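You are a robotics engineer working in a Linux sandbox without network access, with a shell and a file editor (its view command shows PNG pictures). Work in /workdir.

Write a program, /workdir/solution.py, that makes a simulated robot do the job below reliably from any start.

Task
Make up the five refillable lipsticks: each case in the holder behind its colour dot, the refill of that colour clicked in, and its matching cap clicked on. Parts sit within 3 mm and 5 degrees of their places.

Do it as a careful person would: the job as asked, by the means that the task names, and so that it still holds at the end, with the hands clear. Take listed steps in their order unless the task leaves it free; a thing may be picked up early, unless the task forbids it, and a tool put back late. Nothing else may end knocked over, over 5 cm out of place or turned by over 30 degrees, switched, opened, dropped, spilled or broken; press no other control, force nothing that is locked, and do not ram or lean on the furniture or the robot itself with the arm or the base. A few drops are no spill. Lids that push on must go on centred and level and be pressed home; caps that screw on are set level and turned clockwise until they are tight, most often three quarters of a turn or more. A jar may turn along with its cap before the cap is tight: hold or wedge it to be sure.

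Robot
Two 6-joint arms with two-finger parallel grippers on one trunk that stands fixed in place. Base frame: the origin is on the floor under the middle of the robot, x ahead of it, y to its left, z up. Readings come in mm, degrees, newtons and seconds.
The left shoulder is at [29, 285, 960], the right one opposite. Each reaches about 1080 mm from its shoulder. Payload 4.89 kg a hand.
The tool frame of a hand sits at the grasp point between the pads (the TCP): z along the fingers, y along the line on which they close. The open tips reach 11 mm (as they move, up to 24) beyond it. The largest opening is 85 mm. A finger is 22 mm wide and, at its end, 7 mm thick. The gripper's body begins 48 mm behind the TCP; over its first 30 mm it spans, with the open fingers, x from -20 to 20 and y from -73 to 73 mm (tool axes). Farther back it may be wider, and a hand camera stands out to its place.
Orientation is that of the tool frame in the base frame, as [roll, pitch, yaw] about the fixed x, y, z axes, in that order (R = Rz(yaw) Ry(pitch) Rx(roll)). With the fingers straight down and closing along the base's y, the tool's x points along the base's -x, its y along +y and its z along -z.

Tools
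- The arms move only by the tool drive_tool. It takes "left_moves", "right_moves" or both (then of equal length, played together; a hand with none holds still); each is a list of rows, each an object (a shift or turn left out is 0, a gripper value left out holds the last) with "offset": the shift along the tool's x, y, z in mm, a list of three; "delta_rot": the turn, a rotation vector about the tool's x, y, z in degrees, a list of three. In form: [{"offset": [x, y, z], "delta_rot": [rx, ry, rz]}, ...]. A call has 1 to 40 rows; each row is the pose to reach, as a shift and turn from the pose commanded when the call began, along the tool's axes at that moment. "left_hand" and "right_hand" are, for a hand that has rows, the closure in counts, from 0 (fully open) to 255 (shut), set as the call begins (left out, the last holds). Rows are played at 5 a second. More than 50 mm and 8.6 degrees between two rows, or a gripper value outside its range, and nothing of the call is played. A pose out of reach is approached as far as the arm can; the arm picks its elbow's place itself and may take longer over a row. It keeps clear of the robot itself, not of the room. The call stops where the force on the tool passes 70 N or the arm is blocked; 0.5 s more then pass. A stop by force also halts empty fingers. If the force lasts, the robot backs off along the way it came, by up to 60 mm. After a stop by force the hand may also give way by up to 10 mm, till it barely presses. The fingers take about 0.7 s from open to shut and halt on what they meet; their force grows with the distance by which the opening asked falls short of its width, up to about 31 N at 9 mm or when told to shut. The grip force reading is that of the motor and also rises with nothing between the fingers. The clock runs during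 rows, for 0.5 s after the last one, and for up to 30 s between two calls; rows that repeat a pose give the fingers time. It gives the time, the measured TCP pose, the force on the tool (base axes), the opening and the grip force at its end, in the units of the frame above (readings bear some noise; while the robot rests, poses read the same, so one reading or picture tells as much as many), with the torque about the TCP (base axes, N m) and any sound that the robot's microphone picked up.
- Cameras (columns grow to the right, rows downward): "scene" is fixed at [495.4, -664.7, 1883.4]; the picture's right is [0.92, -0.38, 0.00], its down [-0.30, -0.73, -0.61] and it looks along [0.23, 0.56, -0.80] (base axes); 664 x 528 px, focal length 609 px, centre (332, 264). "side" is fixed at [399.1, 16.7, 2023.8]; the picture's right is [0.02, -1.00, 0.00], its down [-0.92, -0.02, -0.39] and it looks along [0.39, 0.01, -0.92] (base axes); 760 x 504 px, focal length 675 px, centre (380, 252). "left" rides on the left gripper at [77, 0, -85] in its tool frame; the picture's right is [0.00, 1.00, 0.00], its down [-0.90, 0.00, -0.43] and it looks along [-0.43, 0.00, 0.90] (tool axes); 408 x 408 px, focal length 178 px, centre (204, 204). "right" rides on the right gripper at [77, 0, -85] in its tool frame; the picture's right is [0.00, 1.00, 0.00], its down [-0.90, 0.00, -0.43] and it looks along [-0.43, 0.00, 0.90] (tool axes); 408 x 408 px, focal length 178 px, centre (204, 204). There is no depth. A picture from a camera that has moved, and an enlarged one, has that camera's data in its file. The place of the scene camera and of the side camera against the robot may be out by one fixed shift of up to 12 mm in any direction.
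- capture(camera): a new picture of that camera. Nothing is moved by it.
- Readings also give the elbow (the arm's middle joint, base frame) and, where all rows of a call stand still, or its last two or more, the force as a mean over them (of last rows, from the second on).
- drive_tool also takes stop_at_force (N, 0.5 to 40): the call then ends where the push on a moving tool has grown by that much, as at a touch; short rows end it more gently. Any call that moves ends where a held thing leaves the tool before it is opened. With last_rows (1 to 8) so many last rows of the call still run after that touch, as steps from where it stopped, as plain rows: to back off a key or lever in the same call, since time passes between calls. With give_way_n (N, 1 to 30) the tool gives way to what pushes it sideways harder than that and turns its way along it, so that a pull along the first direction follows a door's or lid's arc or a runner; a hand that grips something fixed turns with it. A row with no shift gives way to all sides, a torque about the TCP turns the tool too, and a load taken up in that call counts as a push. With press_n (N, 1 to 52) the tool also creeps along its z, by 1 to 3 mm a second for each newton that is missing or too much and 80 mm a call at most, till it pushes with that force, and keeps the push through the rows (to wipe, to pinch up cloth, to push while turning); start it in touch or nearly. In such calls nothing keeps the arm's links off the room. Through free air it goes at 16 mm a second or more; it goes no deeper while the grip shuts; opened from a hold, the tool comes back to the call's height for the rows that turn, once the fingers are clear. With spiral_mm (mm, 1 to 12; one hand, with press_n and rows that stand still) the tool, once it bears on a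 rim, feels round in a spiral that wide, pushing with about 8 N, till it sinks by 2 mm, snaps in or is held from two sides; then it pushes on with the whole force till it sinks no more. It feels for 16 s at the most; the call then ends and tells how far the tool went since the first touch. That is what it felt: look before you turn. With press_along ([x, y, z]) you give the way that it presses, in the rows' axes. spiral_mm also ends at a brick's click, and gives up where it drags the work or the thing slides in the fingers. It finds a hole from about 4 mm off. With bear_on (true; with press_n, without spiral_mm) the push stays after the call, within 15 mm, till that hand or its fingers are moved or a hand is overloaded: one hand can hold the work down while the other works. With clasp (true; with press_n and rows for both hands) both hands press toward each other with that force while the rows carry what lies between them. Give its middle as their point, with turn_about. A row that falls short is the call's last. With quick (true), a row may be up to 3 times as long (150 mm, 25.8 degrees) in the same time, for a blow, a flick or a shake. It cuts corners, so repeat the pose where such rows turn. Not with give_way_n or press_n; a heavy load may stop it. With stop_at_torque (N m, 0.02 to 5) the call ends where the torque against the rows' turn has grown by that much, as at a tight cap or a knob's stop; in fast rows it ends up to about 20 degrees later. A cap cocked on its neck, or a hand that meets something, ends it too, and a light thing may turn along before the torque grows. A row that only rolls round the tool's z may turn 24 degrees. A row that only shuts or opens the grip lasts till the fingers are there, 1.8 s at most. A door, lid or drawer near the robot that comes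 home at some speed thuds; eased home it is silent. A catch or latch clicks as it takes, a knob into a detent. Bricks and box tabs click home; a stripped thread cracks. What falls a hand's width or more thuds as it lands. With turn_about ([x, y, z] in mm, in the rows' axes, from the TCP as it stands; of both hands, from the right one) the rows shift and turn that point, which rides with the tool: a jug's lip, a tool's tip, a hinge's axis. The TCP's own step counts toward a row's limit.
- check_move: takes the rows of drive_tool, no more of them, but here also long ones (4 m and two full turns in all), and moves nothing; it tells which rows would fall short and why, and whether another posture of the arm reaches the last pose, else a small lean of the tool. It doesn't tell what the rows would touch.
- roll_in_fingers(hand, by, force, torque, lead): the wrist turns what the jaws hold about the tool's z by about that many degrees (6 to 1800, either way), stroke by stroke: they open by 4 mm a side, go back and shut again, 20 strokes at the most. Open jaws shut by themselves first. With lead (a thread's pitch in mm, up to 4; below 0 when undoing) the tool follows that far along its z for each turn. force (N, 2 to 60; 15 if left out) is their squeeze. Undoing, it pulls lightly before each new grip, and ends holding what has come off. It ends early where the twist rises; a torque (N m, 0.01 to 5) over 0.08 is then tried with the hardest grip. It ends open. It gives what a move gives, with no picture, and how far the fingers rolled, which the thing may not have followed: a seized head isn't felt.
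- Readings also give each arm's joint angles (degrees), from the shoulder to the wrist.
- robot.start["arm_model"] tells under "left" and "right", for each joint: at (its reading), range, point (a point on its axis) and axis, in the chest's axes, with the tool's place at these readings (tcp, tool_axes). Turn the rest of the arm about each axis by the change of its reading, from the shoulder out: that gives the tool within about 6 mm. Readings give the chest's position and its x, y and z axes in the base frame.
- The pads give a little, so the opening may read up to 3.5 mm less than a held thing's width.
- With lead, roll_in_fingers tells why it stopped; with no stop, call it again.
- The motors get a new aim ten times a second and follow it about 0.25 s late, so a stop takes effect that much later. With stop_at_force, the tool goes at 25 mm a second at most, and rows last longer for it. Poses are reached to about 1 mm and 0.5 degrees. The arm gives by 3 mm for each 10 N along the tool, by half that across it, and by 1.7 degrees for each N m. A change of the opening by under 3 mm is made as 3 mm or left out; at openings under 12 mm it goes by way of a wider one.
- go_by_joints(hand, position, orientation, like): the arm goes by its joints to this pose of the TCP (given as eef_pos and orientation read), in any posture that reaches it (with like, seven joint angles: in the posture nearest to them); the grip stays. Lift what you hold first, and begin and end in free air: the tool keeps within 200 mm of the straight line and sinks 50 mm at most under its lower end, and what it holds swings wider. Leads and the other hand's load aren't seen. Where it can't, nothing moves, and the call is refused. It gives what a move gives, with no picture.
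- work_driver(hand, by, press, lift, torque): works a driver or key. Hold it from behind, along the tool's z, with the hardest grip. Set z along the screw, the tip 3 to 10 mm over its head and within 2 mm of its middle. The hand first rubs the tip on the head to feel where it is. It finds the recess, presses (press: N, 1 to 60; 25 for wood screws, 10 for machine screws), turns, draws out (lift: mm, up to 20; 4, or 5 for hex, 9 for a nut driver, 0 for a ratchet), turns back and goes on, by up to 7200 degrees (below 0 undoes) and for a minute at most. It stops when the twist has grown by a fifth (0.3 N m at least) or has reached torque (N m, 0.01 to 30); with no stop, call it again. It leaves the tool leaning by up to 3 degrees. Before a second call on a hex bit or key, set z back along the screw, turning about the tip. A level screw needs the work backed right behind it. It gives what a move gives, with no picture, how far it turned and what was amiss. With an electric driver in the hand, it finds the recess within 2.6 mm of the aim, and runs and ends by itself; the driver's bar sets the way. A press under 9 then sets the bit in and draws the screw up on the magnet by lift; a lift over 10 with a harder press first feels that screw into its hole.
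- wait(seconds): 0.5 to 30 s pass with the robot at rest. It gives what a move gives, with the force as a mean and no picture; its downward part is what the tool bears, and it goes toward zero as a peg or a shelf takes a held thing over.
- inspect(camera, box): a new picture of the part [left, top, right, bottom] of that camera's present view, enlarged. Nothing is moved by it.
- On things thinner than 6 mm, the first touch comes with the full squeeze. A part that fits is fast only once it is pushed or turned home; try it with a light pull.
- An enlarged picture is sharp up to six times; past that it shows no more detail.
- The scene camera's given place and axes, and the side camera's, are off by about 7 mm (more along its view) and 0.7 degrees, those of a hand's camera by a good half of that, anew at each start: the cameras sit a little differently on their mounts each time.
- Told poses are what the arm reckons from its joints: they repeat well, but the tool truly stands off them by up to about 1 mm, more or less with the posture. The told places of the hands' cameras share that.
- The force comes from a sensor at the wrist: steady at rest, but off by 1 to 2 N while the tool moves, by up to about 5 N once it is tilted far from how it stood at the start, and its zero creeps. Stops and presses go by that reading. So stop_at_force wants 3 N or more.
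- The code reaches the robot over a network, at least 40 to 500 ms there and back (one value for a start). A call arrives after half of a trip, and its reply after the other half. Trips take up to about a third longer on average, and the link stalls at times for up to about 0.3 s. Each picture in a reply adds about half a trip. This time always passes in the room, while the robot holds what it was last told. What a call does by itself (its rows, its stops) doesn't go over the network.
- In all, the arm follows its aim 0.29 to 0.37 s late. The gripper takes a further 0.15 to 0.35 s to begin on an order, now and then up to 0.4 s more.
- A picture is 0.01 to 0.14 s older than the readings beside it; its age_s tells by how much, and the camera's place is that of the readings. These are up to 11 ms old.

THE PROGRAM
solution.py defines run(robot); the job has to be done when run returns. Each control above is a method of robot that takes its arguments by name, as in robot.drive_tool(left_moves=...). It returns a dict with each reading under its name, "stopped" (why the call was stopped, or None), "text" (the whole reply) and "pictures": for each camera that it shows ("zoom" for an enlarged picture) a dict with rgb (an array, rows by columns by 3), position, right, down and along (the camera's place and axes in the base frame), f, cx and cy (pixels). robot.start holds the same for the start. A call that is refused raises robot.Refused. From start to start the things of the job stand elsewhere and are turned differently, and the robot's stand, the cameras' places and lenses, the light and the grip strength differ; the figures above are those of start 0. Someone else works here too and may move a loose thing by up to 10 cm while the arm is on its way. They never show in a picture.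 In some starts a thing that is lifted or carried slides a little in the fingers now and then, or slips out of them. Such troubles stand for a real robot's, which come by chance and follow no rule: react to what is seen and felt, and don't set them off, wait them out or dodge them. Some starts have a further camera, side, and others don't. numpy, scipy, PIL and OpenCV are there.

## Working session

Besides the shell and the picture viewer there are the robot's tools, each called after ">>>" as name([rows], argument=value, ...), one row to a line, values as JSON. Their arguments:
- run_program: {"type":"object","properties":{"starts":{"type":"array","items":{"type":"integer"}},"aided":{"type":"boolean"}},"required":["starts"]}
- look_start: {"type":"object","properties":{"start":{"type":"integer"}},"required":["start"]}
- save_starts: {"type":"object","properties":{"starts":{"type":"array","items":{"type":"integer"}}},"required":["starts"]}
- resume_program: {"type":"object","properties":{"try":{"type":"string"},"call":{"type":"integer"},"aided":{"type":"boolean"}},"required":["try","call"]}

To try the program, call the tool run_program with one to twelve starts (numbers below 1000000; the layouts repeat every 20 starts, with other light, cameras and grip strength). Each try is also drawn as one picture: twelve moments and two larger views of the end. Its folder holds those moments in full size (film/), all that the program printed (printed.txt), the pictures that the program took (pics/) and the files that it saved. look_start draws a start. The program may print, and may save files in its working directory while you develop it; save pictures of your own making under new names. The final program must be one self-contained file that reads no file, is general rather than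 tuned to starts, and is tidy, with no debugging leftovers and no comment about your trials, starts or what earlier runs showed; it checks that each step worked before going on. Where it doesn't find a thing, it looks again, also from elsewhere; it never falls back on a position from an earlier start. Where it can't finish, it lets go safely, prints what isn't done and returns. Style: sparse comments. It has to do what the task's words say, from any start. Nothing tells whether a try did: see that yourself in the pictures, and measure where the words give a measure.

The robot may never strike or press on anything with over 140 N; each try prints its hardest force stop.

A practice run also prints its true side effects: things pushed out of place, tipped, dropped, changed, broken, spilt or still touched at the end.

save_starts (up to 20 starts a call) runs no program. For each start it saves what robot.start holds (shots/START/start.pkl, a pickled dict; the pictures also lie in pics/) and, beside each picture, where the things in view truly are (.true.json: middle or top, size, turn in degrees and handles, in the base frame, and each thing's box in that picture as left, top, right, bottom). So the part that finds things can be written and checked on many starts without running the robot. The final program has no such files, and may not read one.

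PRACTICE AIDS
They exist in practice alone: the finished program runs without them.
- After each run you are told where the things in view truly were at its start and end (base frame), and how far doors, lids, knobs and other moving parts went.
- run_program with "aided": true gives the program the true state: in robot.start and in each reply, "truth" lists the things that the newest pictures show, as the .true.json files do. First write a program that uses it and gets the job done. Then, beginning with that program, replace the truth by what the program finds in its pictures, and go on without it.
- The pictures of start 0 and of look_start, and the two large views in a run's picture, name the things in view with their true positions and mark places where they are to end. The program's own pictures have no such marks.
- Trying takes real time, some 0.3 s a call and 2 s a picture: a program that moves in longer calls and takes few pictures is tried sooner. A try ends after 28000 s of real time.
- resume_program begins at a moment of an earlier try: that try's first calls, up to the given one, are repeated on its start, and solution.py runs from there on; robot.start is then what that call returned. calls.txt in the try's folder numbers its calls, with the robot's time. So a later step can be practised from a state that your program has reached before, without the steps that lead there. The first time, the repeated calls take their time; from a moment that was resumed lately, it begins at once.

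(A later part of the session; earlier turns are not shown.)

```bash
cd /workdir && cat src/a_base.py src/b_kit.py src/c_view.py
```

```text
"""Makes up five refillable lipsticks: cases into the holder, refills into the cases, caps on.

Lengths are in mm and angles in degrees; a pose is a 4 x 4 matrix in the base frame.
A part's own frame has its origin in the middle of its foot and z along its axis.
"""
from contextlib import suppress
from functools import cache
from itertools import product

import cv2
import numpy as np
from scipy.ndimage import uniform_filter
from scipy.optimize import least_squares, linear_sum_assignment
from scipy.spatial.transform import Rotation

HANDS = ('left', 'right')
KINDS = ('case', 'refill', 'cap')
UP = np.array([0., 0., 1.])


class Retry(Exception):
    """A step did not work out; the scene has to be looked at again."""


def unit(v):
    return v / (np.linalg.norm(v, axis=-1, keepdims=True) + 1e-12)


def ramp(x, low, high):
    return np.clip((x - low) / (high - low), 0, 1)


def wrap(angle, period=360):
    return (angle + period / 2) % period - period / 2


def pose(rotation, position):
    T = np.eye(4)
    T[:3, :3], T[:3, 3] = rotation, position
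    return T


def shift(x=0, y=0, z=0):
    return pose(np.eye(3), (x, y, z))


def turn(x=0, y=0, z=0):
    return pose(cv2.Rodrigues(np.radians([x, y, z]))[0], 0)


def inv(T):
    return pose(T[:3, :3].T, -T[:3, :3].T @ T[:3, 3])


def rotvec(T):
    return Rotation.from_matrix(T[:3, :3]).as_rotvec(degrees=True)


def place(T, points):
    return np.asarray(points, float) @ T[:3, :3].T + T[:3, 3]


def yaw_of(T):
    return np.degrees(np.arctan2(T[1, 0] - T[0, 1], T[0, 0] + T[1, 1]))


def tilt_of(T):
    return np.degrees(np.arccos(np.clip(T[2, 2], -1, 1)))


def grid(*axes):
    return np.stack(np.meshgrid(*axes, indexing='ij'), -1).reshape(-1, len(axes))


def cells(low, high, step):
    n = max(1, round((high - low) / step))
    return low + (np.arange(n) + .5) * (high - low) / n


# Shapes

def square(half_x, half_y=None, x=0, y=0):
    return np.array([[1, -1], [1, 1], [-1, 1], [-1, -1]]) * [half_x, half_y or half_x] + [x, y]


def circle(radius, x=0, y=0, sides=20):
    a = np.arange(sides) * 2 * np.pi / sides
    return radius * np.c_[np.cos(a), np.sin(a)] + [x, y]


def sides_of(outline):
    for a, b in zip(outline, np.roll(outline, -1, 0)):
        length = np.linalg.norm(b - a)
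        along = np.r_[b - a, 0] / length
        yield np.r_[a, 0], along, np.cross(along, UP), length


class Solid:
    """A convex prism, given by its corners and its bounding planes."""

    def __init__(self, corners, planes):
        self.corners, self.planes = corners, planes
        self.middle, self.low, self.high = corners.mean(0), corners.min(0), corners.max(0)

    @classmethod
    def prism(cls, outline, low, high):
        planes = [np.r_[out, -out @ start] for start, _, out, _ in sides_of(outline)]
        corners = [[x, y, z] for x, y in outline for z in (low, high)]
        return cls(np.array(corners, float), np.array(planes + [[0, 0, 1, -high], [0, 0, -1, low]]))

    def at(self, T):
        return Solid(place(T, self.corners), self.planes @ inv(T))

    def distance(self, points):
        return (points @ self.planes[:, :3].T + self.planes[:, 3]).max(-1)


class Model:
    """A rigid thing: its solids, the edges that show in a picture and its painted skin."""

    def __init__(self, step):
        self.step, self.solids = step, []
        self.edges = np.zeros((0, 13))  # point, tangent, normals of both faces, 1 if only an outline
        self.skin = np.zeros((0, 7))  # point, normal, area
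        self.paint = np.zeros(0, int)

    def loop(self, outline, z, normal, wall=False):
        for start, along, out, length in sides_of(outline):
            other = out if wall else normal
            self.edges = np.vstack([self.edges] + [
                np.r_[start + along * s + UP * z, along, other if normal is None else normal, other, 0]
                for s in cells(0, length, self.step / 2)])
        return self

    def coat(self, points, normal, area, paint):
        rows = np.c_[points, np.tile(np.r_[normal, area], (len(points), 1))]
        self.skin = np.vstack([self.skin, rows])
        self.paint = np.r_[self.paint, [paint] * len(points)].astype(int)

    def patch(self, outline, z, normal, paint, holes=()):
        xs, ys = (cells(a, b, self.step) for a, b in zip(outline.min(0), outline.max(0)))
        points = grid(xs, ys, [z])
        keep = Solid.prism(outline, z - 1, z + 1).distance(points) < 0
        for hole in holes:
            keep &= Solid.prism(hole, z - 1, z + 1).distance(points) > 0
        self.coat(points[keep], normal, np.ptp(outline, axis=0).prod() / len(points), paint)
        return self

    def prism(self, outline, low, high, paint=None):
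        self.solids.append(Solid.prism(outline, low, high))
        sides = list(sides_of(outline))
        for k, (start, along, out, length) in enumerate(sides):
            self.edges = np.vstack([self.edges] + [
                np.r_[start + UP * z, UP, out, sides[k - 1][2], len(sides) > 4]
                for z in cells(low, high, self.step / 2)])
            if paint is not None:
                sz = grid(cells(0, length, self.step), cells(low, high, self.step))
                self.coat(start + sz[:, :1] * along + sz[:, 1:] * UP, out, length * (high - low) / len(sz), paint)
        return self

    def at(self, T):
        return [solid.at(T) for solid in self.solids]


# The kit

COLOUR, PLAIN, WOOD, GREY, DARK = range(5)
HALF = 11.4
LENGTH = {'case': 34, 'refill': 65, 'cap': 51}
WIDTH = {'case': 23, 'refill': 16, 'cap': 23}
HOLDER_HEIGHT, RACK_HEIGHT, BOARD_THICKNESS = 27, 18, 9
SEAT = {'case': -15, 'refill': -2.6, 'cap': 19.2}  # height of a fitted part's foot over the holder's top
POCKET_X, DOT_X, POCKET_Y = 6, -18.3, (92, 46, 0, -46, -92)
BOARD_OUTLINE, HOLDER_OUTLINE, RACK_OUTLINE = square(95, 400), square(29.8, 117.7), square(45, 115, y=-265)


def make_models():
    body, bore = square(HALF), circle(8.2)
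    case = Model(4.5).prism(body, 0, 30.5, COLOUR).prism(body, 30.5, 34)
    case.loop(body, 0, -UP, True).loop(body, 30.5, None, True).loop(body, 34, UP, True).loop(bore, 34, UP)
    case.patch(body, 0, -UP, COLOUR).patch(body, 34, UP, PLAIN, [bore])

    cap = Model(4.5).prism(body, 0, 42).prism(body, 42, 51, COLOUR)
    cap.loop(body, 0, -UP, True).loop(body, 42, None, True).loop(body, 51, UP, True).patch(body, 51, UP, COLOUR)

    sleeve, bullet = circle(8), circle(6.1)
    refill = Model(4.5).prism(sleeve, 0, 35.8, COLOUR).prism(sleeve, 35.8, 44.8).prism(bullet, 45.5, 57, COLOUR)
    refill.loop(sleeve, .3, -UP, True).loop(sleeve, 35.8, None, True).loop(sleeve, 44.8, None, True)
    refill.loop(bullet, 45.5, None, True).patch(sleeve, 0, -UP, COLOUR).patch(bullet, 59, UP, COLOUR)
    refill.solids.append(Solid.prism(circle(5.5), 57, 64))
    tip = Model(3).loop(bullet, 0, unit(np.array([-.5, 0, 1])), True).edges
    tip[:, [2, 5]] = .5 * tip[:, [0, 3]] + [59.1, 0]
    refill.edges = np.vstack([refill.edges, tip])

    holder = Model(4).prism(HOLDER_OUTLINE, -HOLDER_HEIGHT, 0)
    holder.edges = holder.edges[:0]
    holder.loop(HOLDER_OUTLINE, 0, UP)
    for y in POCKET_Y:
        dot = circle(7.5, DOT_X, y)
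        holder.loop(dot, 0, UP).loop(square(12.1, x=POCKET_X, y=y), 0, UP)
        holder.patch(dot, 0, UP, COLOUR).patch(circle(11.5, DOT_X, y), 0, UP, GREY, [circle(8.5, DOT_X, y)])

    board = Model(16).prism(BOARD_OUTLINE, -BOARD_THICKNESS, 0).prism(RACK_OUTLINE, 0, RACK_HEIGHT)
    board.edges = board.edges[:0]
    board.loop(BOARD_OUTLINE, 0, UP).loop(RACK_OUTLINE, RACK_HEIGHT, UP)
    board.patch(BOARD_OUTLINE, 0, UP, WOOD, [HOLDER_OUTLINE, RACK_OUTLINE])
    board.patch(HOLDER_OUTLINE, HOLDER_HEIGHT, UP, GREY).patch(RACK_OUTLINE, RACK_HEIGHT, UP, DARK)
    board.patch(square(125, 430), -BOARD_THICKNESS, UP, GREY, [BOARD_OUTLINE])
    return {'case': case, 'cap': cap, 'refill': refill, 'holder': holder, 'board': board}


MODELS = make_models()


# Seeing

WOOD_TINT = np.array([1.2, 1, .76])


def told_camera(picture):
    u, _, vt = np.linalg.svd(np.c_[picture['right'], picture['down'], picture['along']])
    return pose(u @ vt, picture['position'])


def grey_balance(rgb):
    pixels = rgb.reshape(-1, 3).astype(float)
    pixels = pixels[(pixels.min(1) > 40) & (pixels.max(1) < 250)]
    return np.median(pixels / pixels[:, 1:2], 0) if len(pixels) > 100 else np.ones(3)


def vivid(rgb):
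    light = rgb.mean(-1, keepdims=True)
    return light + 3 * (rgb - light)


class View:
    """One picture, with a soft map for each paint and the depth of what is known to be in it."""

    def __init__(self, picture, cast, fix=np.eye(4)):
        self.told = told_camera(picture)
        self.camera = self.told @ fix
        self.f, self.centre = picture['f'], np.array([picture['cx'], picture['cy']]) - .5
        self.raw = picture['rgb']
        self.size = np.array(self.raw.shape[1::-1])
        self.depth = np.full(self.raw.shape[:2], np.inf, np.float32)
        self.balance(cast)

    def balance(self, cast):
        self.rgb = cv2.GaussianBlur((self.raw / cast).astype(np.float32), (0, 0), .8)
        r, g, b = cv2.split(self.rgb)
        value = self.rgb.max(-1)
        redness, warmth = (r - 2 * g + b) / (value + 20), (r - b) / (value + 20)
        colour = np.maximum(ramp(redness, .04, .11), ramp(warmth, .34, .42) * ramp(redness, -.03, .01))
        grey = (1 - colour) * ramp(warmth, .24, .14)
        dark = (1 - colour) * ramp(value / np.percentile(value, 80), .7, .5)
        self.maps = np.stack([colour, 1 - colour, 1 - colour - grey, grey, dark])

    @property
    def eye(self):
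        return self.camera[:3, 3]

    def project(self, points):
        local = (points - self.eye) @ self.camera[:3, :3]
        depth = np.maximum(local[..., 2], 1e-3)
        return self.centre + self.f * local[..., :2] / depth[..., None], depth

    def rays(self, pixels):
        flat = (pixels - self.centre) / self.f
        return np.concatenate([flat, np.ones_like(flat[..., :1])], -1) @ self.camera[:3, :3].T

    def index(self, pixels):
        column, row = np.moveaxis(np.clip(np.rint(pixels), 0, self.size - 1).astype(int), -1, 0)
        return row, column

    def shows(self, pixels, depth, blockers=None):
        inside = ((pixels > 1) & (pixels < self.size - 2)).all(-1) & (depth > 1)
        return inside & (depth < (self.depth if blockers is None else blockers)[self.index(pixels)] + 4)

    def lines(self, directions, tolerance):
        """For each direction in space, how clearly an edge of that direction passes near each pixel."""
        du, dv = (cv2.Sobel(vivid(self.rgb), -1, *order, scale=.2) for order in ((1, 0), (0, 1)))
        uu, uv, vv = (du * du).sum(-1), (du * dv).sum(-1), (dv * dv).sum(-1)
        angle = np.arctan2(2 * uv, uu - vv) / 2
        slope = np.sqrt(np.hypot(2 * uv, uu - vv)) / (cv2.blur(self.rgb.mean(-1), (7, 7)) + 30)
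        strength = slope ** 2 / (slope ** 2 + .1 ** 2) * (slope > .9 * cv2.dilate(slope, np.ones((3, 3), np.uint8)))
        rays = unit(self.rays(np.dstack(np.meshgrid(*map(np.arange, self.size)))))
        normals = unit(np.cross(rays, np.dstack([-np.sin(angle), np.cos(angle)]) @ self.camera[:3, :2].T))
        askew = np.abs(normals @ directions.T) / np.sqrt(1.001 - (rays @ directions.T) ** 2)
        found = (strength[..., None] * ramp(askew, .42, .22)).astype(np.float32)
        width = 2 * max(round(tolerance) - 1, 0) + 1
        return cv2.GaussianBlur(cv2.dilate(found, np.ones((width, width), np.uint8)), (0, 0), tolerance / 2)

    def render(self, solids):
        """Depth picture of the solids, a little fattened."""
        small = np.full((self.size[::-1] + 1) // 2, np.inf, np.float32)
        for solid in solids:
            pixels = self.project(solid.corners)[0] / 2
            u0, v0 = np.clip(pixels.min(0), 0, small.shape[::-1]).astype(int)
            u1, v1 = np.clip(pixels.max(0) + 2, 0, small.shape[::-1]).astype(int)
            if u0 >= u1 or v0 >= v1:
                continue
            rays = self.rays(np.dstack(np.meshgrid(np.arange(u0, u1), np.arange(v0, v1))) * 2 + .5)
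            slope = rays @ solid.planes[:, :3].T + 1e-9
            reach = -(solid.planes @ np.r_[self.eye, 1]) / slope
            enter, leave = np.where(slope < 0, reach, 0).max(-1), np.where(slope > 0, reach, np.inf).min(-1)
            small[v0:v1, u0:u1] = np.minimum(small[v0:v1, u0:u1], np.where(enter < leave, enter, np.inf))
        full = cv2.resize(small, tuple(self.size.tolist()), interpolation=cv2.INTER_NEAREST)
        return cv2.erode(full, np.ones((3, 3), np.uint8))


def paint_score(views, model, poses, offsets=np.zeros((1, 3)), only=None):
    """For each pose and offset: the skin area (mm2) seen in its paint, and all the skin area seen."""
    good, seen = np.zeros((2, len(poses), len(offsets)))
    for k, T in enumerate(poses):
        points, normals = place(T, model.skin[:, :3]), model.skin[:, 3:6] @ T[:3, :3].T
        for view in views:
            area = model.skin[:, 6] * (unit(view.eye - points) * normals).sum(1)
            front = (area > 0) & (only is None or model.paint == only)
            pixels, depth = view.project(points[front] + offsets[:, None])
            weight = area[front] * view.shows(pixels, depth)
            good[k] += (weight * view.maps[(model.paint[front], *view.index(pixels))]).sum(1)
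            seen[k] += weight.sum(1)
    return good, seen


def best_pose(views, model, poses, offsets):
    good, seen = paint_score(views, model, poses, offsets)
    score = 2 * good - seen
    k, j = np.unravel_index(score.argmax(), score.shape)
    return shift(*offsets[j]) @ poses[k], score[k, j], good[k, j] / (seen[k, j] + 1)


def edge_evidence(view, model, T, reach):
    """Looks across each visible model edge; gives the offsets (mm) and strengths of what it finds."""
    points = place(T, model.edges[:, :3])
    along, first, second = (model.edges[:, k:k + 3] @ T[:3, :3].T for k in (3, 6, 9))
    ray = unit(points - view.eye)
    first, second = (first * ray).sum(1) < 0, (second * ray).sum(1) < 0
    across = np.cross(along, ray)
    pixels, depth = view.project(points)
    keep = np.where(model.edges[:, 12] > 0, first != second, first | second)
    keep &= view.shows(pixels, depth) & (np.linalg.norm(across, axis=1) > .3)
    points, along, across = points[keep], along[keep], unit(across[keep])
    if len(points) < 5:
        return None
    step = max(.6 * np.median(depth[keep]) / view.f, .15)
    count = int(reach / step) + 3
    offsets = np.arange(-count, count + 1) * step
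    profile = 0
    for slide in (-2 * step, 0, 2 * step):
        pixels = view.project((points + slide * along)[:, None] + offsets[:, None] * across[:, None])[0]
        profile += cv2.remap(view.rgb, pixels.astype(np.float32), None, cv2.INTER_LINEAR, borderMode=cv2.BORDER_REPLICATE) / 3
    slope = np.linalg.norm(vivid(profile[:, 2:] - profile[:, :-2]), axis=-1) / (profile.mean((1, 2))[:, None] + 30)
    before, here, after = slope[:, :-2], slope[:, 1:-1], slope[:, 2:]
    peak = (here > before) & (here >= after)
    found = offsets[2:-2] + step * np.where(peak, .5 * (before - after) / (before - 2 * here + after - 1e-9), 0)
    return points, across, found, peak * here ** 2 / (here ** 2 + .08 ** 2), step


def align(views, model, T, freedom, axes=np.eye(3)):
    """Fits the model's edges; freedom is the spread allowed for shifts and turns along the axes.

    Gives the pose and, for each visible bit of edge, how well the pictures bear it out."""
    pivot = place(T, np.mean([solid.middle for solid in model.solids], 0))
    freedom, start, motion, support = np.array(freedom, float), T, np.zeros(6), np.zeros(1)
    for span in (3, 1.5, 1):
        evidence = [e for e in (edge_evidence(view, model, T, span) for view in views) if e]
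        if not evidence:
            break
        rows = [np.c_[across @ axes, np.radians(np.cross(points - pivot, across) @ axes)] * freedom
                for points, across, *_ in evidence]
        before = motion
        for spread in np.geomspace(span / 2, span / 5, 6):
            normal, target, shares = np.eye(6), np.zeros(6), []
            for J, (_, _, found, strength, step) in zip(rows, evidence):
                sigma = max(spread, 1.2 * step)
                weight = strength * np.exp(-.5 * ((found - (J @ (motion - before))[:, None]) / sigma) ** 2)
                shares.append(weight.max(1))
                weight = weight / (weight.sum(1, keepdims=True) + .3) / (2 * sigma) ** 2
                normal += J.T @ (J * weight.sum(1, keepdims=True))
                target += J.T @ (weight * (found + (J @ before)[:, None])).sum(1)
            motion = np.linalg.solve(normal, target)
        move, spin = (motion * freedom).reshape(2, 3) @ axes.T
        T = shift(*(pivot + move)) @ turn(*spin) @ shift(*-pivot) @ start
        support = np.concatenate(shares)
    return T, support


class Sweep:
    """Edges and colour from all the views, gathered on level planes, to try a pose at every spot of an area."""

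    STEP, RIM = 2, 18
    DIRECTIONS = np.vstack([np.c_[circle(1, sides=16)[:8], np.zeros(8)], UP])

    def __init__(self, views, centre, radius):
        self.count = int(2 * radius / self.STEP)
        axis = (np.arange(self.count + 2 * self.RIM) - self.RIM) * self.STEP - radius
        self.spots = np.dstack(np.meshgrid(axis + centre[0], axis + centre[1], 0, indexing='ij')).astype(np.float32)
        self.layers, self.maps = {}, {}
        for view in views:
            lines = view.lines(self.DIRECTIONS, 1.5 * view.f / np.linalg.norm(view.eye - centre))
            self.maps[view] = np.dstack([lines - .25, view.maps[COLOUR] - .25]).astype(np.float32)

    def layer(self, level):
        if level not in self.layers:
            total = 0
            for view, maps in self.maps.items():
                pixels, depth = view.project(self.spots + UP * 3 * level)
                total = total + maps[view.index(pixels)] * view.shows(pixels, depth)[..., None]
            self.layers[level] = np.moveaxis(total, -1, 0).copy()
        return self.layers[level]

    def inner(self, plane, i=0, j=0):
        return plane[self.RIM + i:self.RIM + i + self.count, self.RIM + j:self.RIM + j + self.count]

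    def score(self, model, T):
        edges, skin = model.edges[::2], model.skin[model.paint == COLOUR][::2]
        first, second = edges[:, 6:9] @ T[2, :3], edges[:, 9:12] @ T[2, :3]
        weights = np.where(edges[:, 12] > 0, .2 * (np.abs(first) < .5), .5 + .5 * np.clip(np.maximum(first, second), 0, 1))
        weights = np.r_[weights, .4 + .4 * skin[:, 3:6] @ T[2, :3]]
        channels = np.r_[np.abs(edges[:, 3:6] @ T[:3, :3].T @ self.DIRECTIONS.T).argmax(1), np.full(len(skin), -1)]
        spots = np.rint(place(T, np.vstack([edges[:, :3], skin[:, :3]])) / [self.STEP, self.STEP, 3]).astype(int)
        total = np.zeros((self.count, self.count), np.float32)
        for (i, j, level), channel, weight in zip(spots, channels, weights):
            if weight > .1:
                total += self.inner(self.layer(level)[channel], i, j) * np.float32(weight)
        return total

    def peaks(self, model, poses, allowed, most):
        """The best fitting of the poses, shifted to where they fit."""
        scores = np.array([self.score(model, T) for T in poses])
        best = scores.max(0) * allowed
        i, j = np.nonzero((best > 0) & (best == cv2.dilate(best, np.ones((9, 9), np.uint8))))
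        return [shift(*self.inner(self.spots)[a, b]) @ poses[scores[:, a, b].argmax()]
                for a, b in sorted(zip(i, j), key=lambda at: -best[at])[:most]]


def colour_spots(views, known, spots, most=6):
    """The spots of a lattice that most views show in colour; colour in line with the known solids counts for less."""
    votes = []
    for view in views:
        colour = view.maps[COLOUR] * np.where(np.isfinite(view.render(known)), .6, 1)
        pixels, depth = view.project(spots)
        votes.append(colour[view.index(pixels)] * view.shows(pixels, depth + 8))
    votes = uniform_filter(np.median(votes, 0) + np.mean(votes, 0), 4) / 2
    spots, votes, peaks = spots[votes > .3], votes[votes > .3], []
    while len(peaks) < most and votes.any():
        peaks.append(spots[votes.argmax()])
        votes = votes * (np.linalg.norm(spots - peaks[-1], axis=1) > 22)
    return peaks


class Tumbler:
    """Fits a part that may lean any way, by drawing poses about a spot of colour and refining the best."""

    def __init__(self, views, centre):
        self.random = np.random.default_rng(0)
        self.lines = {view: view.lines(circle(1, sides=16)[:8] @ view.camera[:3, :2].T,
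                                       1.5 * view.f / np.linalg.norm(view.eye - centre)) for view in views}

    def score(self, model, turns, places):
        edges, skin, paint = model.edges[::3], model.skin[::3], model.paint[::3]
        total = np.zeros(len(turns))
        for view, lines in self.lines.items():
            toward = unit(np.einsum('nij,ni->nj', turns, view.eye - places))
            first, second = toward @ edges[:, 6:9].T > 0, toward @ edges[:, 9:12].T > 0
            k, j = np.nonzero(np.where(edges[:, 12] > 0, first != second, first | second))
            points, along = (np.einsum('nij,nj->ni', turns[k], edges[j, c:c + 3]) for c in (0, 3))
            pixels, depth = view.project(places[k] + points)
            du, dv = (view.project(places[k] + points + along)[0] - pixels).T
            channel = np.rint(np.arctan2(dv, du) * 8 / np.pi).astype(int) % 8
            total += np.bincount(k, (lines[(*view.index(pixels), channel)] - .25) * view.shows(pixels, depth), len(turns))
            area = toward @ skin[:, 3:6].T * skin[:, 6]
            k, j = np.nonzero(area > 0)
            pixels, depth = view.project(places[k] + np.einsum('nij,nj->ni', turns[k], skin[j, :3]))
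            match = (view.maps[(paint[j], *view.index(pixels))] - .5) * view.shows(pixels, depth)
            total += np.bincount(k, match * area[k, j] / 15, len(turns))
        return total

    def fits(self, model, spot):
        pivot = np.average(model.skin[:, :3], 0, model.skin[:, 6] * (model.paint == COLOUR))
        turns, spots = Rotation.random(1500, self.random).as_matrix()[:, None], spot[None, None]
        for keep, copies, spread in ((150, 2, 4), (60, 16, 4), (30, 30, 3), (15, 50, 2), (8, 70, 1.3), (4, 100, .8)):
            noise = self.random.normal(0, spread, (2, len(turns), copies, 3)) * (np.arange(copies) > 0)[:, None]
            turns = Rotation.from_rotvec(3 * noise[0].reshape(-1, 3), degrees=True).as_matrix().reshape(-1, copies, 3, 3) @ turns
            spots = spots + noise[1]
            scores = self.score(model, turns.reshape(-1, 3, 3), (spots - turns @ pivot).reshape(-1, 3)).reshape(-1, copies)
            k = np.argsort(-scores.max(1))[:keep]
            turns, spots = turns[k, scores[k].argmax(1), None], spots[k, scores[k].argmax(1), None]
        return [pose(R, p - R @ pivot) for R, p in zip(turns[:, 0], spots[:, 0])]


def find_board(views):
    """Coarse pose of the kit's board: z up, x away from the robot, the rack on its -y side."""
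    model, best = MODELS['board'], (None, 0, 0)
    sparse = Model(0)
    sparse.skin, sparse.paint = model.skin[::5], model.paint[::5]
    offsets = grid(np.arange(450, 1101, 25), np.arange(-400, 401, 25), [0])
    for z in (700, 760, 820):
        found = best_pose(views, sparse, [shift(z=z) @ turn(z=a) for a in range(-40, 41, 8)], offsets)
        best = max(best, found, key=lambda b: b[1])
    T = best[0]
    for step in (16, 8, 4) if T is not None else ():
        near = np.arange(-2, 3) * step
        T, _, fill = best_pose(views, model, [T @ turn(z=a / 6) for a in near], grid(near, near, near))
    return T if T is not None and fill > .6 else None
```

```bash
cd /workdir && cat src/d_arm.py src/e_scene.py
```

```text
# Moving

DOWN = np.diag([-1., 1, -1, 1])
SHUT, OPEN = 0, 85
TIP = 24  # how far the nearly shut fingers reach beyond the TCP


def upright_tool(yaw=0, lean=0):
    """Fingers down, the camera on the robot's side at yaw 0; a lean lifts the fingers away from that side."""
    return turn(z=yaw) @ turn(y=-lean) @ DOWN


def lean_of(tool):
    return tilt_of(tool @ DOWN)


def gripper_boxes(gap):
    """Boxes (low corner, high corner) in the tool frame; the first four are the slim ends of the fingers."""
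    inner, tip = gap / 2, TIP + .3 - 13.3 * (gap / OPEN) ** 3
    boxes = []
    for half, near, far, top, end in ((11, 0, 7.5, -38, 0), (7.5, 7.5, 14, -40, -7), (15, -1, 31, -56, -39)):
        for side in (1, -1):
            ys = sorted([side * (inner + near), side * (inner + far)])
            boxes.append(((-half, ys[0], tip + top), (half, ys[1], tip + end)))
    wide = 64 + gap / 7
    return boxes + [((-20, -wide, -100), (20, wide, -48)), ((-16, -wide + 12, -48), (16, wide - 12, tip - 56)),
                    ((-38, -38, -240), (38, 38, -100)), ((-56, -20, -124), (-30, 20, -80))]


@cache
def gripper_solids(gap):
    return [Solid.prism(square((b[0] - a[0]) / 2, (b[1] - a[1]) / 2, (a[0] + b[0]) / 2, (a[1] + b[1]) / 2), a[2], b[2])
            for k, (a, b) in enumerate(gripper_boxes(gap)) if k != 7]


@cache
def gripper_points(gap):
    clouds = []
    for k, (low, high) in enumerate(gripper_boxes(gap) + [((60, -22, -120), (102, 22, -76))]):
        step = 5.5 if k < 4 else 14
        cloud = grid(*(np.linspace(a, b, int(np.ceil(abs(b - a) / step)) + 1) for a, b in zip(low, high)))
        clouds.append(cloud[((cloud == low) | (cloud == high)).any(1)])
    return np.vstack(clouds)


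class Arm:
    def __init__(self, robot, side):
        self.robot, self.side = robot, side
        start = robot.start
        model = start['arm_model'][side]
        chest = pose(np.transpose(start['chest axes']), start['chest position'])
        self.used = np.ptp(model['range'], axis=1) > 0
        self.home, self.limits = np.array(model['at'])[self.used], np.array(model['range'])[self.used]
        self.points = place(chest, model['point'])[self.used]
        self.axes = unit(np.array(model['axis'])[self.used] @ chest[:3, :3].T)
        self.rest = chest @ pose(np.transpose(model['tool_axes']), model['tcp'])
        self.base = self.points[0]
        self.offset = np.eye(4)  # from this arm's own reckoning to the frame that both arms share
        self.heard = ''
        self.load = self.hold = None  # the part in the fingers and its pose in the tool frame
        self.read(start)
        self.picture = start['pictures'].get(side) or robot.capture(camera=side)['pictures'][side]
        self.mount = inv(self.tool) @ told_camera(self.picture)
        self.fix, self.cast = np.eye(4), grey_balance(self.picture['rgb'])
        self.parking = shift(self.base[0] + 420, self.base[1], self.base[2] + 80) @ DOWN

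    def read(self, reply):
        rotation = Rotation.from_euler('xyz', reply[self.side + '_orientation'], degrees=True).as_matrix()
        self.reckoned = pose(rotation, reply[self.side + '_eef_pos'])
        self.gap = reply[self.side + '_finger_gap']
        self.joints = np.array(reply[self.side + '_joint angles'])[self.used]

    @property
    def tool(self):
        return self.offset @ self.reckoned

    def forward(self, joints):
        T, points, axes = np.eye(4), [], []
        for point, axis, angle in zip(self.points, self.axes, np.radians(joints - self.home)):
            points.append(place(T, point))
            axes.append(T[:3, :3] @ axis)
            rotation = cv2.Rodrigues(axis * angle)[0]
            T = T @ pose(rotation, point - rotation @ point)
        return T @ self.rest, np.array(points), np.array(axes)

    def solve(self, tool, floor=-np.inf):
        """Joint angles for the pose, or None if it is near the arm's limits or puts the wrist near the floor."""
        joints = self.home.copy()
        if np.linalg.norm(place(tool, -200 * UP) - self.base) > 1050:
            return None
        for _ in range(25):
            now, points, axes = self.forward(joints)
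            error = np.r_[tool[:3, 3] - now[:3, 3], 200 * np.radians(rotvec(tool @ inv(now)))]
            if np.linalg.norm(error) < .5:
                joints[-1] = wrap(joints[-1])
                free = (joints > self.limits[:, 0] + 14).all() and (joints < self.limits[:, 1] - 14).all()
                return joints if free and points[2:, 2].min() > floor + 95 else None
            J = np.c_[np.cross(axes, now[:3, 3] - points), 200 * axes]
            step = np.degrees(np.linalg.solve(J @ J.T + 25 * np.eye(6), J @ error))
            joints = np.maximum(joints + step * min(1, 30 / np.abs(step).max()), [-360, -360, 8, -360, -360, -360])
        return None

    def line(self, start, end, step=40):
        """Poses along a straight way, with the wrist rolling the way that its joint allows."""
        yaws = [yaw_of(T @ DOWN) for T in (start, end)]
        tilts = [rotvec(T @ DOWN @ turn(z=-yaw)) for T, yaw in zip((start, end), yaws)]
        swing = wrap(yaws[1] - yaws[0])
        if abs(swing) > 15:
            a, b = self.solve(start), self.solve(end)
            if b is not None:
                rough = ((b - (self.joints if a is None else a)) * self.axes[:, 2])[[0, -1]].sum()
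                swing = rough + wrap(swing - rough)
        way, tilt = end[:3, 3] - start[:3, 3], tilts[1] - tilts[0]
        count = int(max(np.linalg.norm(way) / step, (abs(swing) + np.linalg.norm(tilt)) / min(8, step / 4))) + 1
        return [shift(*(start[:3, 3] + s * way)) @ turn(*(tilts[0] + s * tilt)) @ turn(z=yaws[0] + s * swing) @ DOWN
                for s in np.arange(1, count + 1) / count]

    def drive(self, poses, gap=None, **options):
        """Plays the poses; gives the reason if it was stopped."""
        if gap is not None:
            options[self.side + '_hand'] = 255 if gap == SHUT else int(np.clip(3 * (OPEN - gap), 0, 255))
        while poses:
            steps = [inv(self.tool) @ T for T in poses[:40]]
            count = next((k for k, T in enumerate(steps) if np.linalg.norm(rotvec(T)) > 160), len(steps))
            rows = [{'offset': T[:3, 3].round(3).tolist(), 'delta_rot': rotvec(T).round(3).tolist()} for T in steps[:count]]
            try:
                reply = self.robot.drive_tool(**{self.side + '_moves': rows}, **options)
            except self.robot.Refused as refusal:
                raise Retry(f'a move was refused: {refusal}')
            self.read(reply)
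            self.heard += str(reply.get('heard', ''))
            if self.load and (self.gap < 6 or 'left the tool' in str(reply['stopped'])):
                part, self.load = self.load, None
                part.lose(self.tool @ self.hold)
                raise Retry(f'the {part} left the fingers')
            if reply['stopped']:
                return reply['stopped']
            poses = poses[count:]
        return None

    def go(self, *targets, step=40, **options):
        poses, last = [], self.tool
        for target in targets:
            poses += self.line(last, target, step) + [target]
            last = target
        return self.drive(poses, **options)

    def grip(self, gap):
        self.drive([self.tool], gap)

    def rise(self, height):
        if stopped := self.go(shift(z=height) @ self.tool):
            raise Retry(stopped)

    def lower(self, goal, force=5):
        """Goes gently to the goal or to a touch; gives how far above the goal it ended."""
        self.go(goal, step=2, stop_at_force=force)
        return (self.tool - goal)[2, 3]

    def press(self, force, rows=3, **options):
        along = self.tool[:3, :3].T @ -UP
        self.drive([self.tool] * rows, press_n=force, press_along=along.tolist(), **options)

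    def view_pose(self, target, yaw, lean, slant, distance):
        """A pose that sees the target from that distance, slant degrees off the tool's z."""
        tool = upright_tool(yaw, lean)
        spot = (self.mount @ self.fix)[:3, 3] + place(turn(y=-slant), distance * UP)
        return shift(*(target - place(tool, spot))) @ tool

    def look(self, points):
        """A picture enlarged to the points."""
        whole = View(self.picture, self.cast)
        whole.camera = self.tool @ self.mount @ self.fix
        pixels = np.clip(whole.project(np.asarray(points, float))[0], 0, whole.size)
        side = int(np.clip(np.ptp(pixels, axis=0).max(), whole.size.min() / 6, whole.size.min()))
        left, top = np.clip((pixels.min(0) + pixels.max(0) - side) / 2, 0, whole.size - side).astype(int).tolist()
        if side > .9 * whole.size.min():
            picture = self.robot.capture(camera=self.side)['pictures'][self.side]
        else:
            picture = self.robot.inspect(camera=self.side, box=[left, top, left + side, top + side])['pictures']['zoom']
        view = View(picture, self.cast)
        view.camera = self.offset @ view.told @ self.fix
        view.tool = self.offset @ view.told @ inv(self.mount)
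        view.fingers = view.depth = view.render([solid.at(view.tool) for solid in gripper_solids(round(self.gap))])
        return view


# The scene

# Each colour as it looks from above, and on a side that mirrors the board; 1 is the board's green.
PALETTE = {'red': ((1.25, .3, .33), (.7, .35, .24)), 'pink': ((1.6, .85, 1.09), (.78, .44, .39)),
           'orange': ((1.65, .73, .36), (.92, .45, .23)), 'purple': ((.66, .35, .76), (.45, .3, .31)),
           'brown': ((.68, .42, .31), (.59, .43, .25))}


class Part:
    def __init__(self, kind, colour):
        self.kind, self.colour, self.model = kind, colour, MODELS[kind]
        self.pose = self.last_seen = None
        self.fitted = self.clicked = False
        self.tries = self.searches = 0

    def lose(self, T):
        self.pose, self.fitted, self.last_seen = None, False, middle(self.kind, T)

    def __str__(self):
        return f'{self.colour} {self.kind}'


def ball(centre, radius):
    return centre + radius * np.vstack([np.eye(3), -np.eye(3)])


def middle(kind, T):
    return place(T, UP * LENGTH[kind] / 2)


def tints(views, model, T):
    """The colour of each well seen face, relative to the board's brightness, and how far that face looks up."""
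    skin = model.skin[model.paint == COLOUR]
    points, normals = place(T, skin[:, :3]), skin[:, 3:6] @ T[:3, :3].T
    faces = np.abs(skin[:, 3:6]).argmax(1) * 2 + (skin[:, 3:6].sum(1) > 0)
    found = []
    for view in views:
        pixels, depth = view.project(points)
        seen = view.shows(pixels, depth) & ((unit(view.eye - points) * normals).sum(1) > .25)
        wood = view.rgb[..., 1][view.maps[WOOD] > .9]
        level = np.percentile(wood, 70) if len(wood) > 2000 else .7 * np.percentile(view.rgb[..., 1], 80)
        for face in np.unique(faces[seen]):
            samples = view.rgb[view.index(pixels[seen & (faces == face)])]
            if len(samples) > 3:
                found.append(np.r_[np.median(samples, 0) / level, normals[seen & (faces == face), 2].mean()])
    return np.reshape(found, (-1, 4))


def colour_costs(samples):
    """How badly each colour of the palette explains the samples, given any shade and glare."""
    trials = grid(np.linspace(0, 1.2, 9), np.linspace(-1.2, .4, 17), np.r_[0, np.geomspace(.004, 1, 14)])
    mirror, shade, glare = trials.T
    rgb, upward = samples[:, :3], samples[:, 3:] > .5
    oddness = np.where(upward, 6 * shade ** 2 + 4 * np.sqrt(glare) + 4 * mirror, 12 * (shade + .8 * (1 - mirror)) ** 2 + 40 * glare)
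    mirror, shade, glare = trials.T[..., None]
    costs = {}
    for colour, (top, flank) in PALETTE.items():
        looks = ((np.exp(shade) * np.power(top, 1 - mirror) * np.power(flank, mirror)) ** 2.2 + glare) ** (1 / 2.2)
        error = np.linalg.norm(rgb[:, None] - looks, axis=-1) / (.02 * rgb.max(1, keepdims=True) + .005)
        costs[colour] = np.log1p((error ** 2 + oddness).min(1)).mean() if len(samples) else 2.
    return costs


def attitudes(kind):
    """The ways a part can rest, as poses about its middle, each with the height of that middle."""
    centred = shift(z=-LENGTH[kind] / 2)
    ends = [0] if kind == 'refill' else [0, 180]
    ways = [(LENGTH[kind] / 2, [turn(z=a) @ turn(y=end) @ centred for a in range(0, 1 if kind == 'refill' else 90, 10)])
            for end in ends]
    return ways + [(WIDTH[kind] / 2, [turn(z=a) @ turn(y=90) @ centred for a in range(0, 360, 10)])]


RESTING, SEATED, LEANING = (3, 3, .3, .2, .2, 8), (1.5, 1.5, .5, 1, 1, 2), (3, 3, 3, 8, 8, 8)
LEAST_MERIT, FAIR_MERIT, SURE_MERIT = 9, 22, {'case': 40, 'refill': 24, 'cap': 28}


def judge(views, kind, T, freedom=RESTING):
    """Fits a part to the views; gives the weight of the evidence for it, per view, and its pose."""
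    T, support = align(views, MODELS[kind], T, freedom)
    good, seen = np.ravel(paint_score(views, MODELS[kind], [T]))
    coloured = paint_score(views, MODELS[kind], [T], only=COLOUR)[0].item()
    edges, paint = (support - .35).sum(), (good - .4 * seen) / 15
    return min(edges + paint, 3 * edges, coloured / 2) / len(views), T


def track(view, part, hold):
    """The pose in the tool frame of a held part; only plain evidence counts as a slide or a swing between the pads."""
    view.depth, fits = view.fingers, []
    pad, axes = view.tool @ shift(z=TIP - 8), turn(z=yaw_of(view.tool @ DOWN))[:3, :3]
    for sag, swing in product((0, -3, 3, 6, 9, 12, 15), (0, -5, 5, -12, 12, -20, 20)):
        guess = shift(z=-sag) @ pad @ turn(y=swing) @ inv(pad) @ view.tool @ hold
        T, support = align([view], part.model, guess, (.3, .7, 3, .4, 4 if swing else .5, .4), axes)
        fits.append(((support - .35).sum() - 3 * bool(sag) - 12 * bool(swing), inv(view.tool) @ T))
    merit, seen = max(fits, key=lambda fit: fit[0])
    slide, swing = middle(part.kind, seen) - middle(part.kind, hold), rotvec(seen @ inv(hold))[1]
    trace('track', str(part), fits[0][0], merit, slide, swing)
    if merit < 2:
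        return hold
    if abs(swing) > 3:
        return seen
    return shift(*(slide if np.hypot(slide[0], slide[2]) > 1.5 else slide * [0, 1, 0])) @ hold


def overlap(kind, T, other_kind, U):
    core = place(T, np.linspace(4, LENGTH[kind] - 4, 8)[:, None] * UP)
    return min(solid.distance(core).min() for solid in MODELS[other_kind].at(U)) < 3


class Scene:
    """Where the kit and its parts are, as far as is known."""

    def __init__(self, board):
        self.board, self.holder = board, board @ shift(z=HOLDER_HEIGHT)
        self.pockets = {}
        self.parts = {(kind, colour): Part(kind, colour) for kind in KINDS for colour in PALETTE}

    @property
    def table(self):
        return self.board[2, 3] - BOARD_THICKNESS

    def furniture(self):
        table = Solid.prism(square(400, 900), -60, -BOARD_THICKNESS).at(self.board)
        return [table] + MODELS['board'].at(self.board) + MODELS['holder'].at(self.holder)

    def part_solids(self, but=()):
        return [solid for part in self.parts.values() if part.pose is not None and part not in but
                for solid in part.model.at(part.pose)]

    def ground(self, points):
        top = self.table
        for solid in self.furniture()[1:]:
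            over = solid.distance(points * [1, 1, 0] + solid.middle * UP) < 0
            top = np.where(over, np.maximum(top, solid.high[2]), top)
        return top

    def seat(self, part):
        return self.holder @ shift(POCKET_X, self.pockets[part.colour], SEAT[part.kind])

    def stack(self, colour):
        return [self.parts[kind, colour] for kind in KINDS]

    def cover(self, view, but=()):
        """Tells the view what may hide the parts in `but`."""
        view.depth = np.minimum(view.fingers, view.render(self.furniture()[2:] + self.part_solids(but)))

    def locate_holder(self, view, spread, level=False):
        """The holder's pose as this view alone has it, or None; with level, its height is taken as known."""
        T, model = self.holder, MODELS['holder']
        view.depth = np.minimum(view.fingers, view.render(self.part_solids()))
        while spread > 1:
            near = np.linspace(-spread, spread, 2 * min(int(spread / 3) + 2, 12) + 1)
            poses = [T @ turn(z=a * spread) for a in (-.2, -.1, 0, .1, .2)]
            T = best_pose([view], model, poses, grid(near, near, [0] if level else [-spread / 2, 0, spread / 2]))[0]
            spread /= 4
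        guesses = [self.holder] + [T @ shift(y=y) for y in ([0] if level else POCKET_Y)]
        T, support = max((align([view], model, guess, (3, 3, .5 if level else 5, .3, .3, 2)) for guess in guesses),
                         key=lambda fit: (fit[1] - .35).sum())
        fill = best_pose([view], model, [T], np.zeros((1, 3)))[2]
        trace('holder', (T - self.holder)[:3, 3], yaw_of(T) - yaw_of(self.holder), support.mean(), len(support), fill)
        return T if support.mean() > .45 and fill > .6 else None

    def move_holder(self, T):
        T = shift(T[0, 3], T[1, 3], self.holder[2, 3]) @ turn(z=yaw_of(T))
        for part in self.parts.values():
            if part.fitted:
                part.pose = T @ inv(self.holder) @ part.pose
        self.holder = T

    def follow_holder(self, view):
        """Takes up a small shift of the holder; gives whether the view shows it near its known place."""
        T = self.locate_holder(view, 8, level=True)
        if T is not None:
            self.move_holder(T)
        return T is not None

    def clearance(self, points, obstacles):
        low, high = points.min(0) - 25, points.max(0) + 25
        near = [solid for solid in obstacles if (solid.high > low).all() and (solid.low < high).all()]
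        return min((solid.distance(points).min() for solid in near), default=25)

    def hand_clearance(self, tool, gap, obstacles):
        """Least distance from the hand to the obstacles and to the shelf of other things behind the board."""
        local = gripper_points(round(gap))
        x, y, z = place(inv(self.board) @ tool, local[local[:, 2] < -45]).T
        clutter = np.minimum(np.maximum(105 - x, z - 55), np.maximum(np.minimum(165 - x, 520 - np.abs(y)), z - 150))
        return min(self.clearance(place(tool, local), obstacles), clutter.min() + 10)

    def refind(self, view, part, freedom=RESTING):
        """The pose of a part that is about where it was thought to be, or None."""
        self.cover(view, [part])
        merit, T = max((judge([view], part.kind, shift(x, y) @ part.pose, freedom)
                        for x, y in ((0, 0), (3, 0), (-3, 0), (0, 3), (0, -3))), key=lambda fit: fit[0])
        trace('refind', str(part), merit, (T - part.pose)[:3, 3], rotvec(T @ inv(part.pose)))
        return T if merit > LEAST_MERIT else None

    def shows_seated(self, view, part):
        part.pose = self.seat(part)
        seen = self.refind(view, part, SEATED)
        return seen is not None and tilt_of(seen) < 5 and np.linalg.norm(middle(part.kind, seen) - middle(part.kind, part.pose)) < 4.5

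    def blank(self, views, solids):
        """Takes the colour dots and the solids out of the views' evidence."""
        dots = [Solid.prism(circle(8, DOT_X, y), -1, .5).at(self.holder) for y in POCKET_Y]
        for view in views:
            view.depth[np.isfinite(view.render(dots + solids))] = 0

    def guesses(self, views, centre, radius, kinds):
        """Resting poses that may fit what the views show near the centre."""
        sweep = Sweep(views, centre, radius)
        spots = sweep.inner(sweep.spots)
        ground = self.ground(spots)
        within = (place(inv(self.board), spots)[..., 0] < 170) & (np.linalg.norm((spots - centre)[..., :2], axis=-1) < 1.2 * radius)
        for kind in kinds:
            for (height, poses), floor in product(attitudes(kind), np.unique(ground)):
                feet = [floor]
                if height > HALF + 1 and floor > self.board[2, 3] + 1:
                    feet.append(floor + SEAT[kind] if floor > self.holder[2, 3] - 1 else self.board[2, 3])
                for foot in feet:
                    placed = [shift(z=foot + height) @ T for T in poses]
                    for T in sweep.peaks(MODELS[kind], placed, within & (ground == floor), 8):
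                        yield kind, T

    def resting_parts(self, views, centre, radius, kinds):
        for view in views:
            self.cover(view)
        self.blank(views, self.part_solids())
        queue = [(*judge(views, kind, T), kind) for kind, T in self.guesses(views, centre, radius, kinds)]
        found = []
        while queue:
            queue.sort(key=lambda guess: guess[0])
            _, T, kind = queue.pop()
            merit, T = judge(views, kind, T)
            if merit < LEAST_MERIT or any(overlap(kind, T, *other[:2]) for other in found):
                continue
            if queue and merit < .9 * queue[-1][0]:
                queue.append((merit, T, kind))
                continue
            found.append((kind, T, colour_costs(tints(views, MODELS[kind], T)), merit))
            self.blank(views, MODELS[kind].at(T))
        return found

    def leaning_parts(self, views, centre, radius, kinds, known):
        """Parts that rest on other things, at any angle; known lists (kind, pose) of those already placed."""
        parts = [solid for kind, T in known for solid in MODELS[kind].at(T)]
        for view in views:
            view.depth = np.minimum(view.fingers, view.render(self.furniture()[2:] + parts))
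        self.blank(views, [])
        x, y, _ = place(inv(self.board), centre)
        axes = np.arange(x - radius, min(x + radius, 145), 4), np.arange(y - radius, y + radius, 4), np.arange(-6, 110, 4)
        tumbler, fits, found = Tumbler(views, centre), [], []
        for spot in colour_spots(views, parts, place(self.board, np.stack(np.meshgrid(*axes), -1))):
            fits += [(*judge(views, kind, T, LEANING), kind) for kind in kinds for T in tumbler.fits(MODELS[kind], spot)]
        for merit, T, kind in sorted(fits, key=lambda fit: -fit[0]):
            points = place(T, MODELS[kind].edges[:, :3])
            borne = self.clearance(points, self.furniture() + parts) < 4 and self.clearance(points, self.furniture()[:2]) > -4
            if merit > FAIR_MERIT and borne and not any(overlap(kind, T, *other[:2]) for other in known + found):
                found.append((kind, T, colour_costs(tints(views, MODELS[kind], T)), merit))
        return found

    def detect(self, views, centre, radius):
        """Finds the loose parts near the centre; gives (kind, pose, colour costs, merit) for each."""
        kinds = [kind for kind in KINDS if not all(self.parts[kind, colour].fitted for colour in PALETTE)]
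        found = self.resting_parts(views, centre, radius, kinds)
        known = [(part.kind, part.pose) for part in self.parts.values() if part.pose is not None]
        known += [(kind, T) for kind, T, _, merit in found if merit > SURE_MERIT[kind]]
        if kinds := [kind for kind in kinds if sum(k == kind for k, _ in known) < len(PALETTE)]:
            for leaning in self.leaning_parts(views, centre, radius, kinds, known):
                trace('leaning', leaning[0], middle(*leaning[:2]).round(), round(tilt_of(leaning[1])), leaning[3])
                clashes = [overlap(*other[:2], *leaning[:2]) for other in found]
                if all(leaning[3] > 1.2 * other[3] for other, clash in zip(found, clashes) if clash):
                    found = [other for other, clash in zip(found, clashes) if not clash] + [leaning]
        return found

    def take_stock(self, views, centre, radius):
        """Checks the loose parts known to be near the centre, and puts names to the others that show there."""
        unsure = [part for part in self.parts.values() if not part.fitted]
        for part in unsure[:]:
            if part.pose is not None and np.linalg.norm((part.pose[:3, 3] - centre)[:2]) < radius:
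                for view in views:
                    self.cover(view, [part])
                merit, T = judge(views, part.kind, part.pose)
                if merit > SURE_MERIT[part.kind]:
                    part.pose = T
                    unsure.remove(part)
                else:
                    part.lose(part.pose)
        found = self.detect(views, centre, radius)
        for kind in KINDS:
            sightings = [(T, costs, min(merit / FAIR_MERIT, 1)) for k, T, costs, merit in found if k == kind]
            parts = [part for part in unsure if part.kind == kind]
            table = [[costs[part.colour] - 2.5 * trust + (part.pose is not None) for part in parts] for _, costs, trust in sightings]
            for row, column in zip(*linear_sum_assignment(np.reshape(table, (len(sightings), len(parts))))):
                (T, costs, trust), part = sightings[row], parts[column]
                doubt = costs[part.colour] - min(costs.values())
                trace('found', str(part), middle(kind, T).round(1), round(tilt_of(T)), trust, doubt, np.diff(sorted(costs.values()))[0])
                if doubt < 1.5 * trust and (part.pose is None or trust == 1):
                    part.pose, part.searches = T, 0
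```

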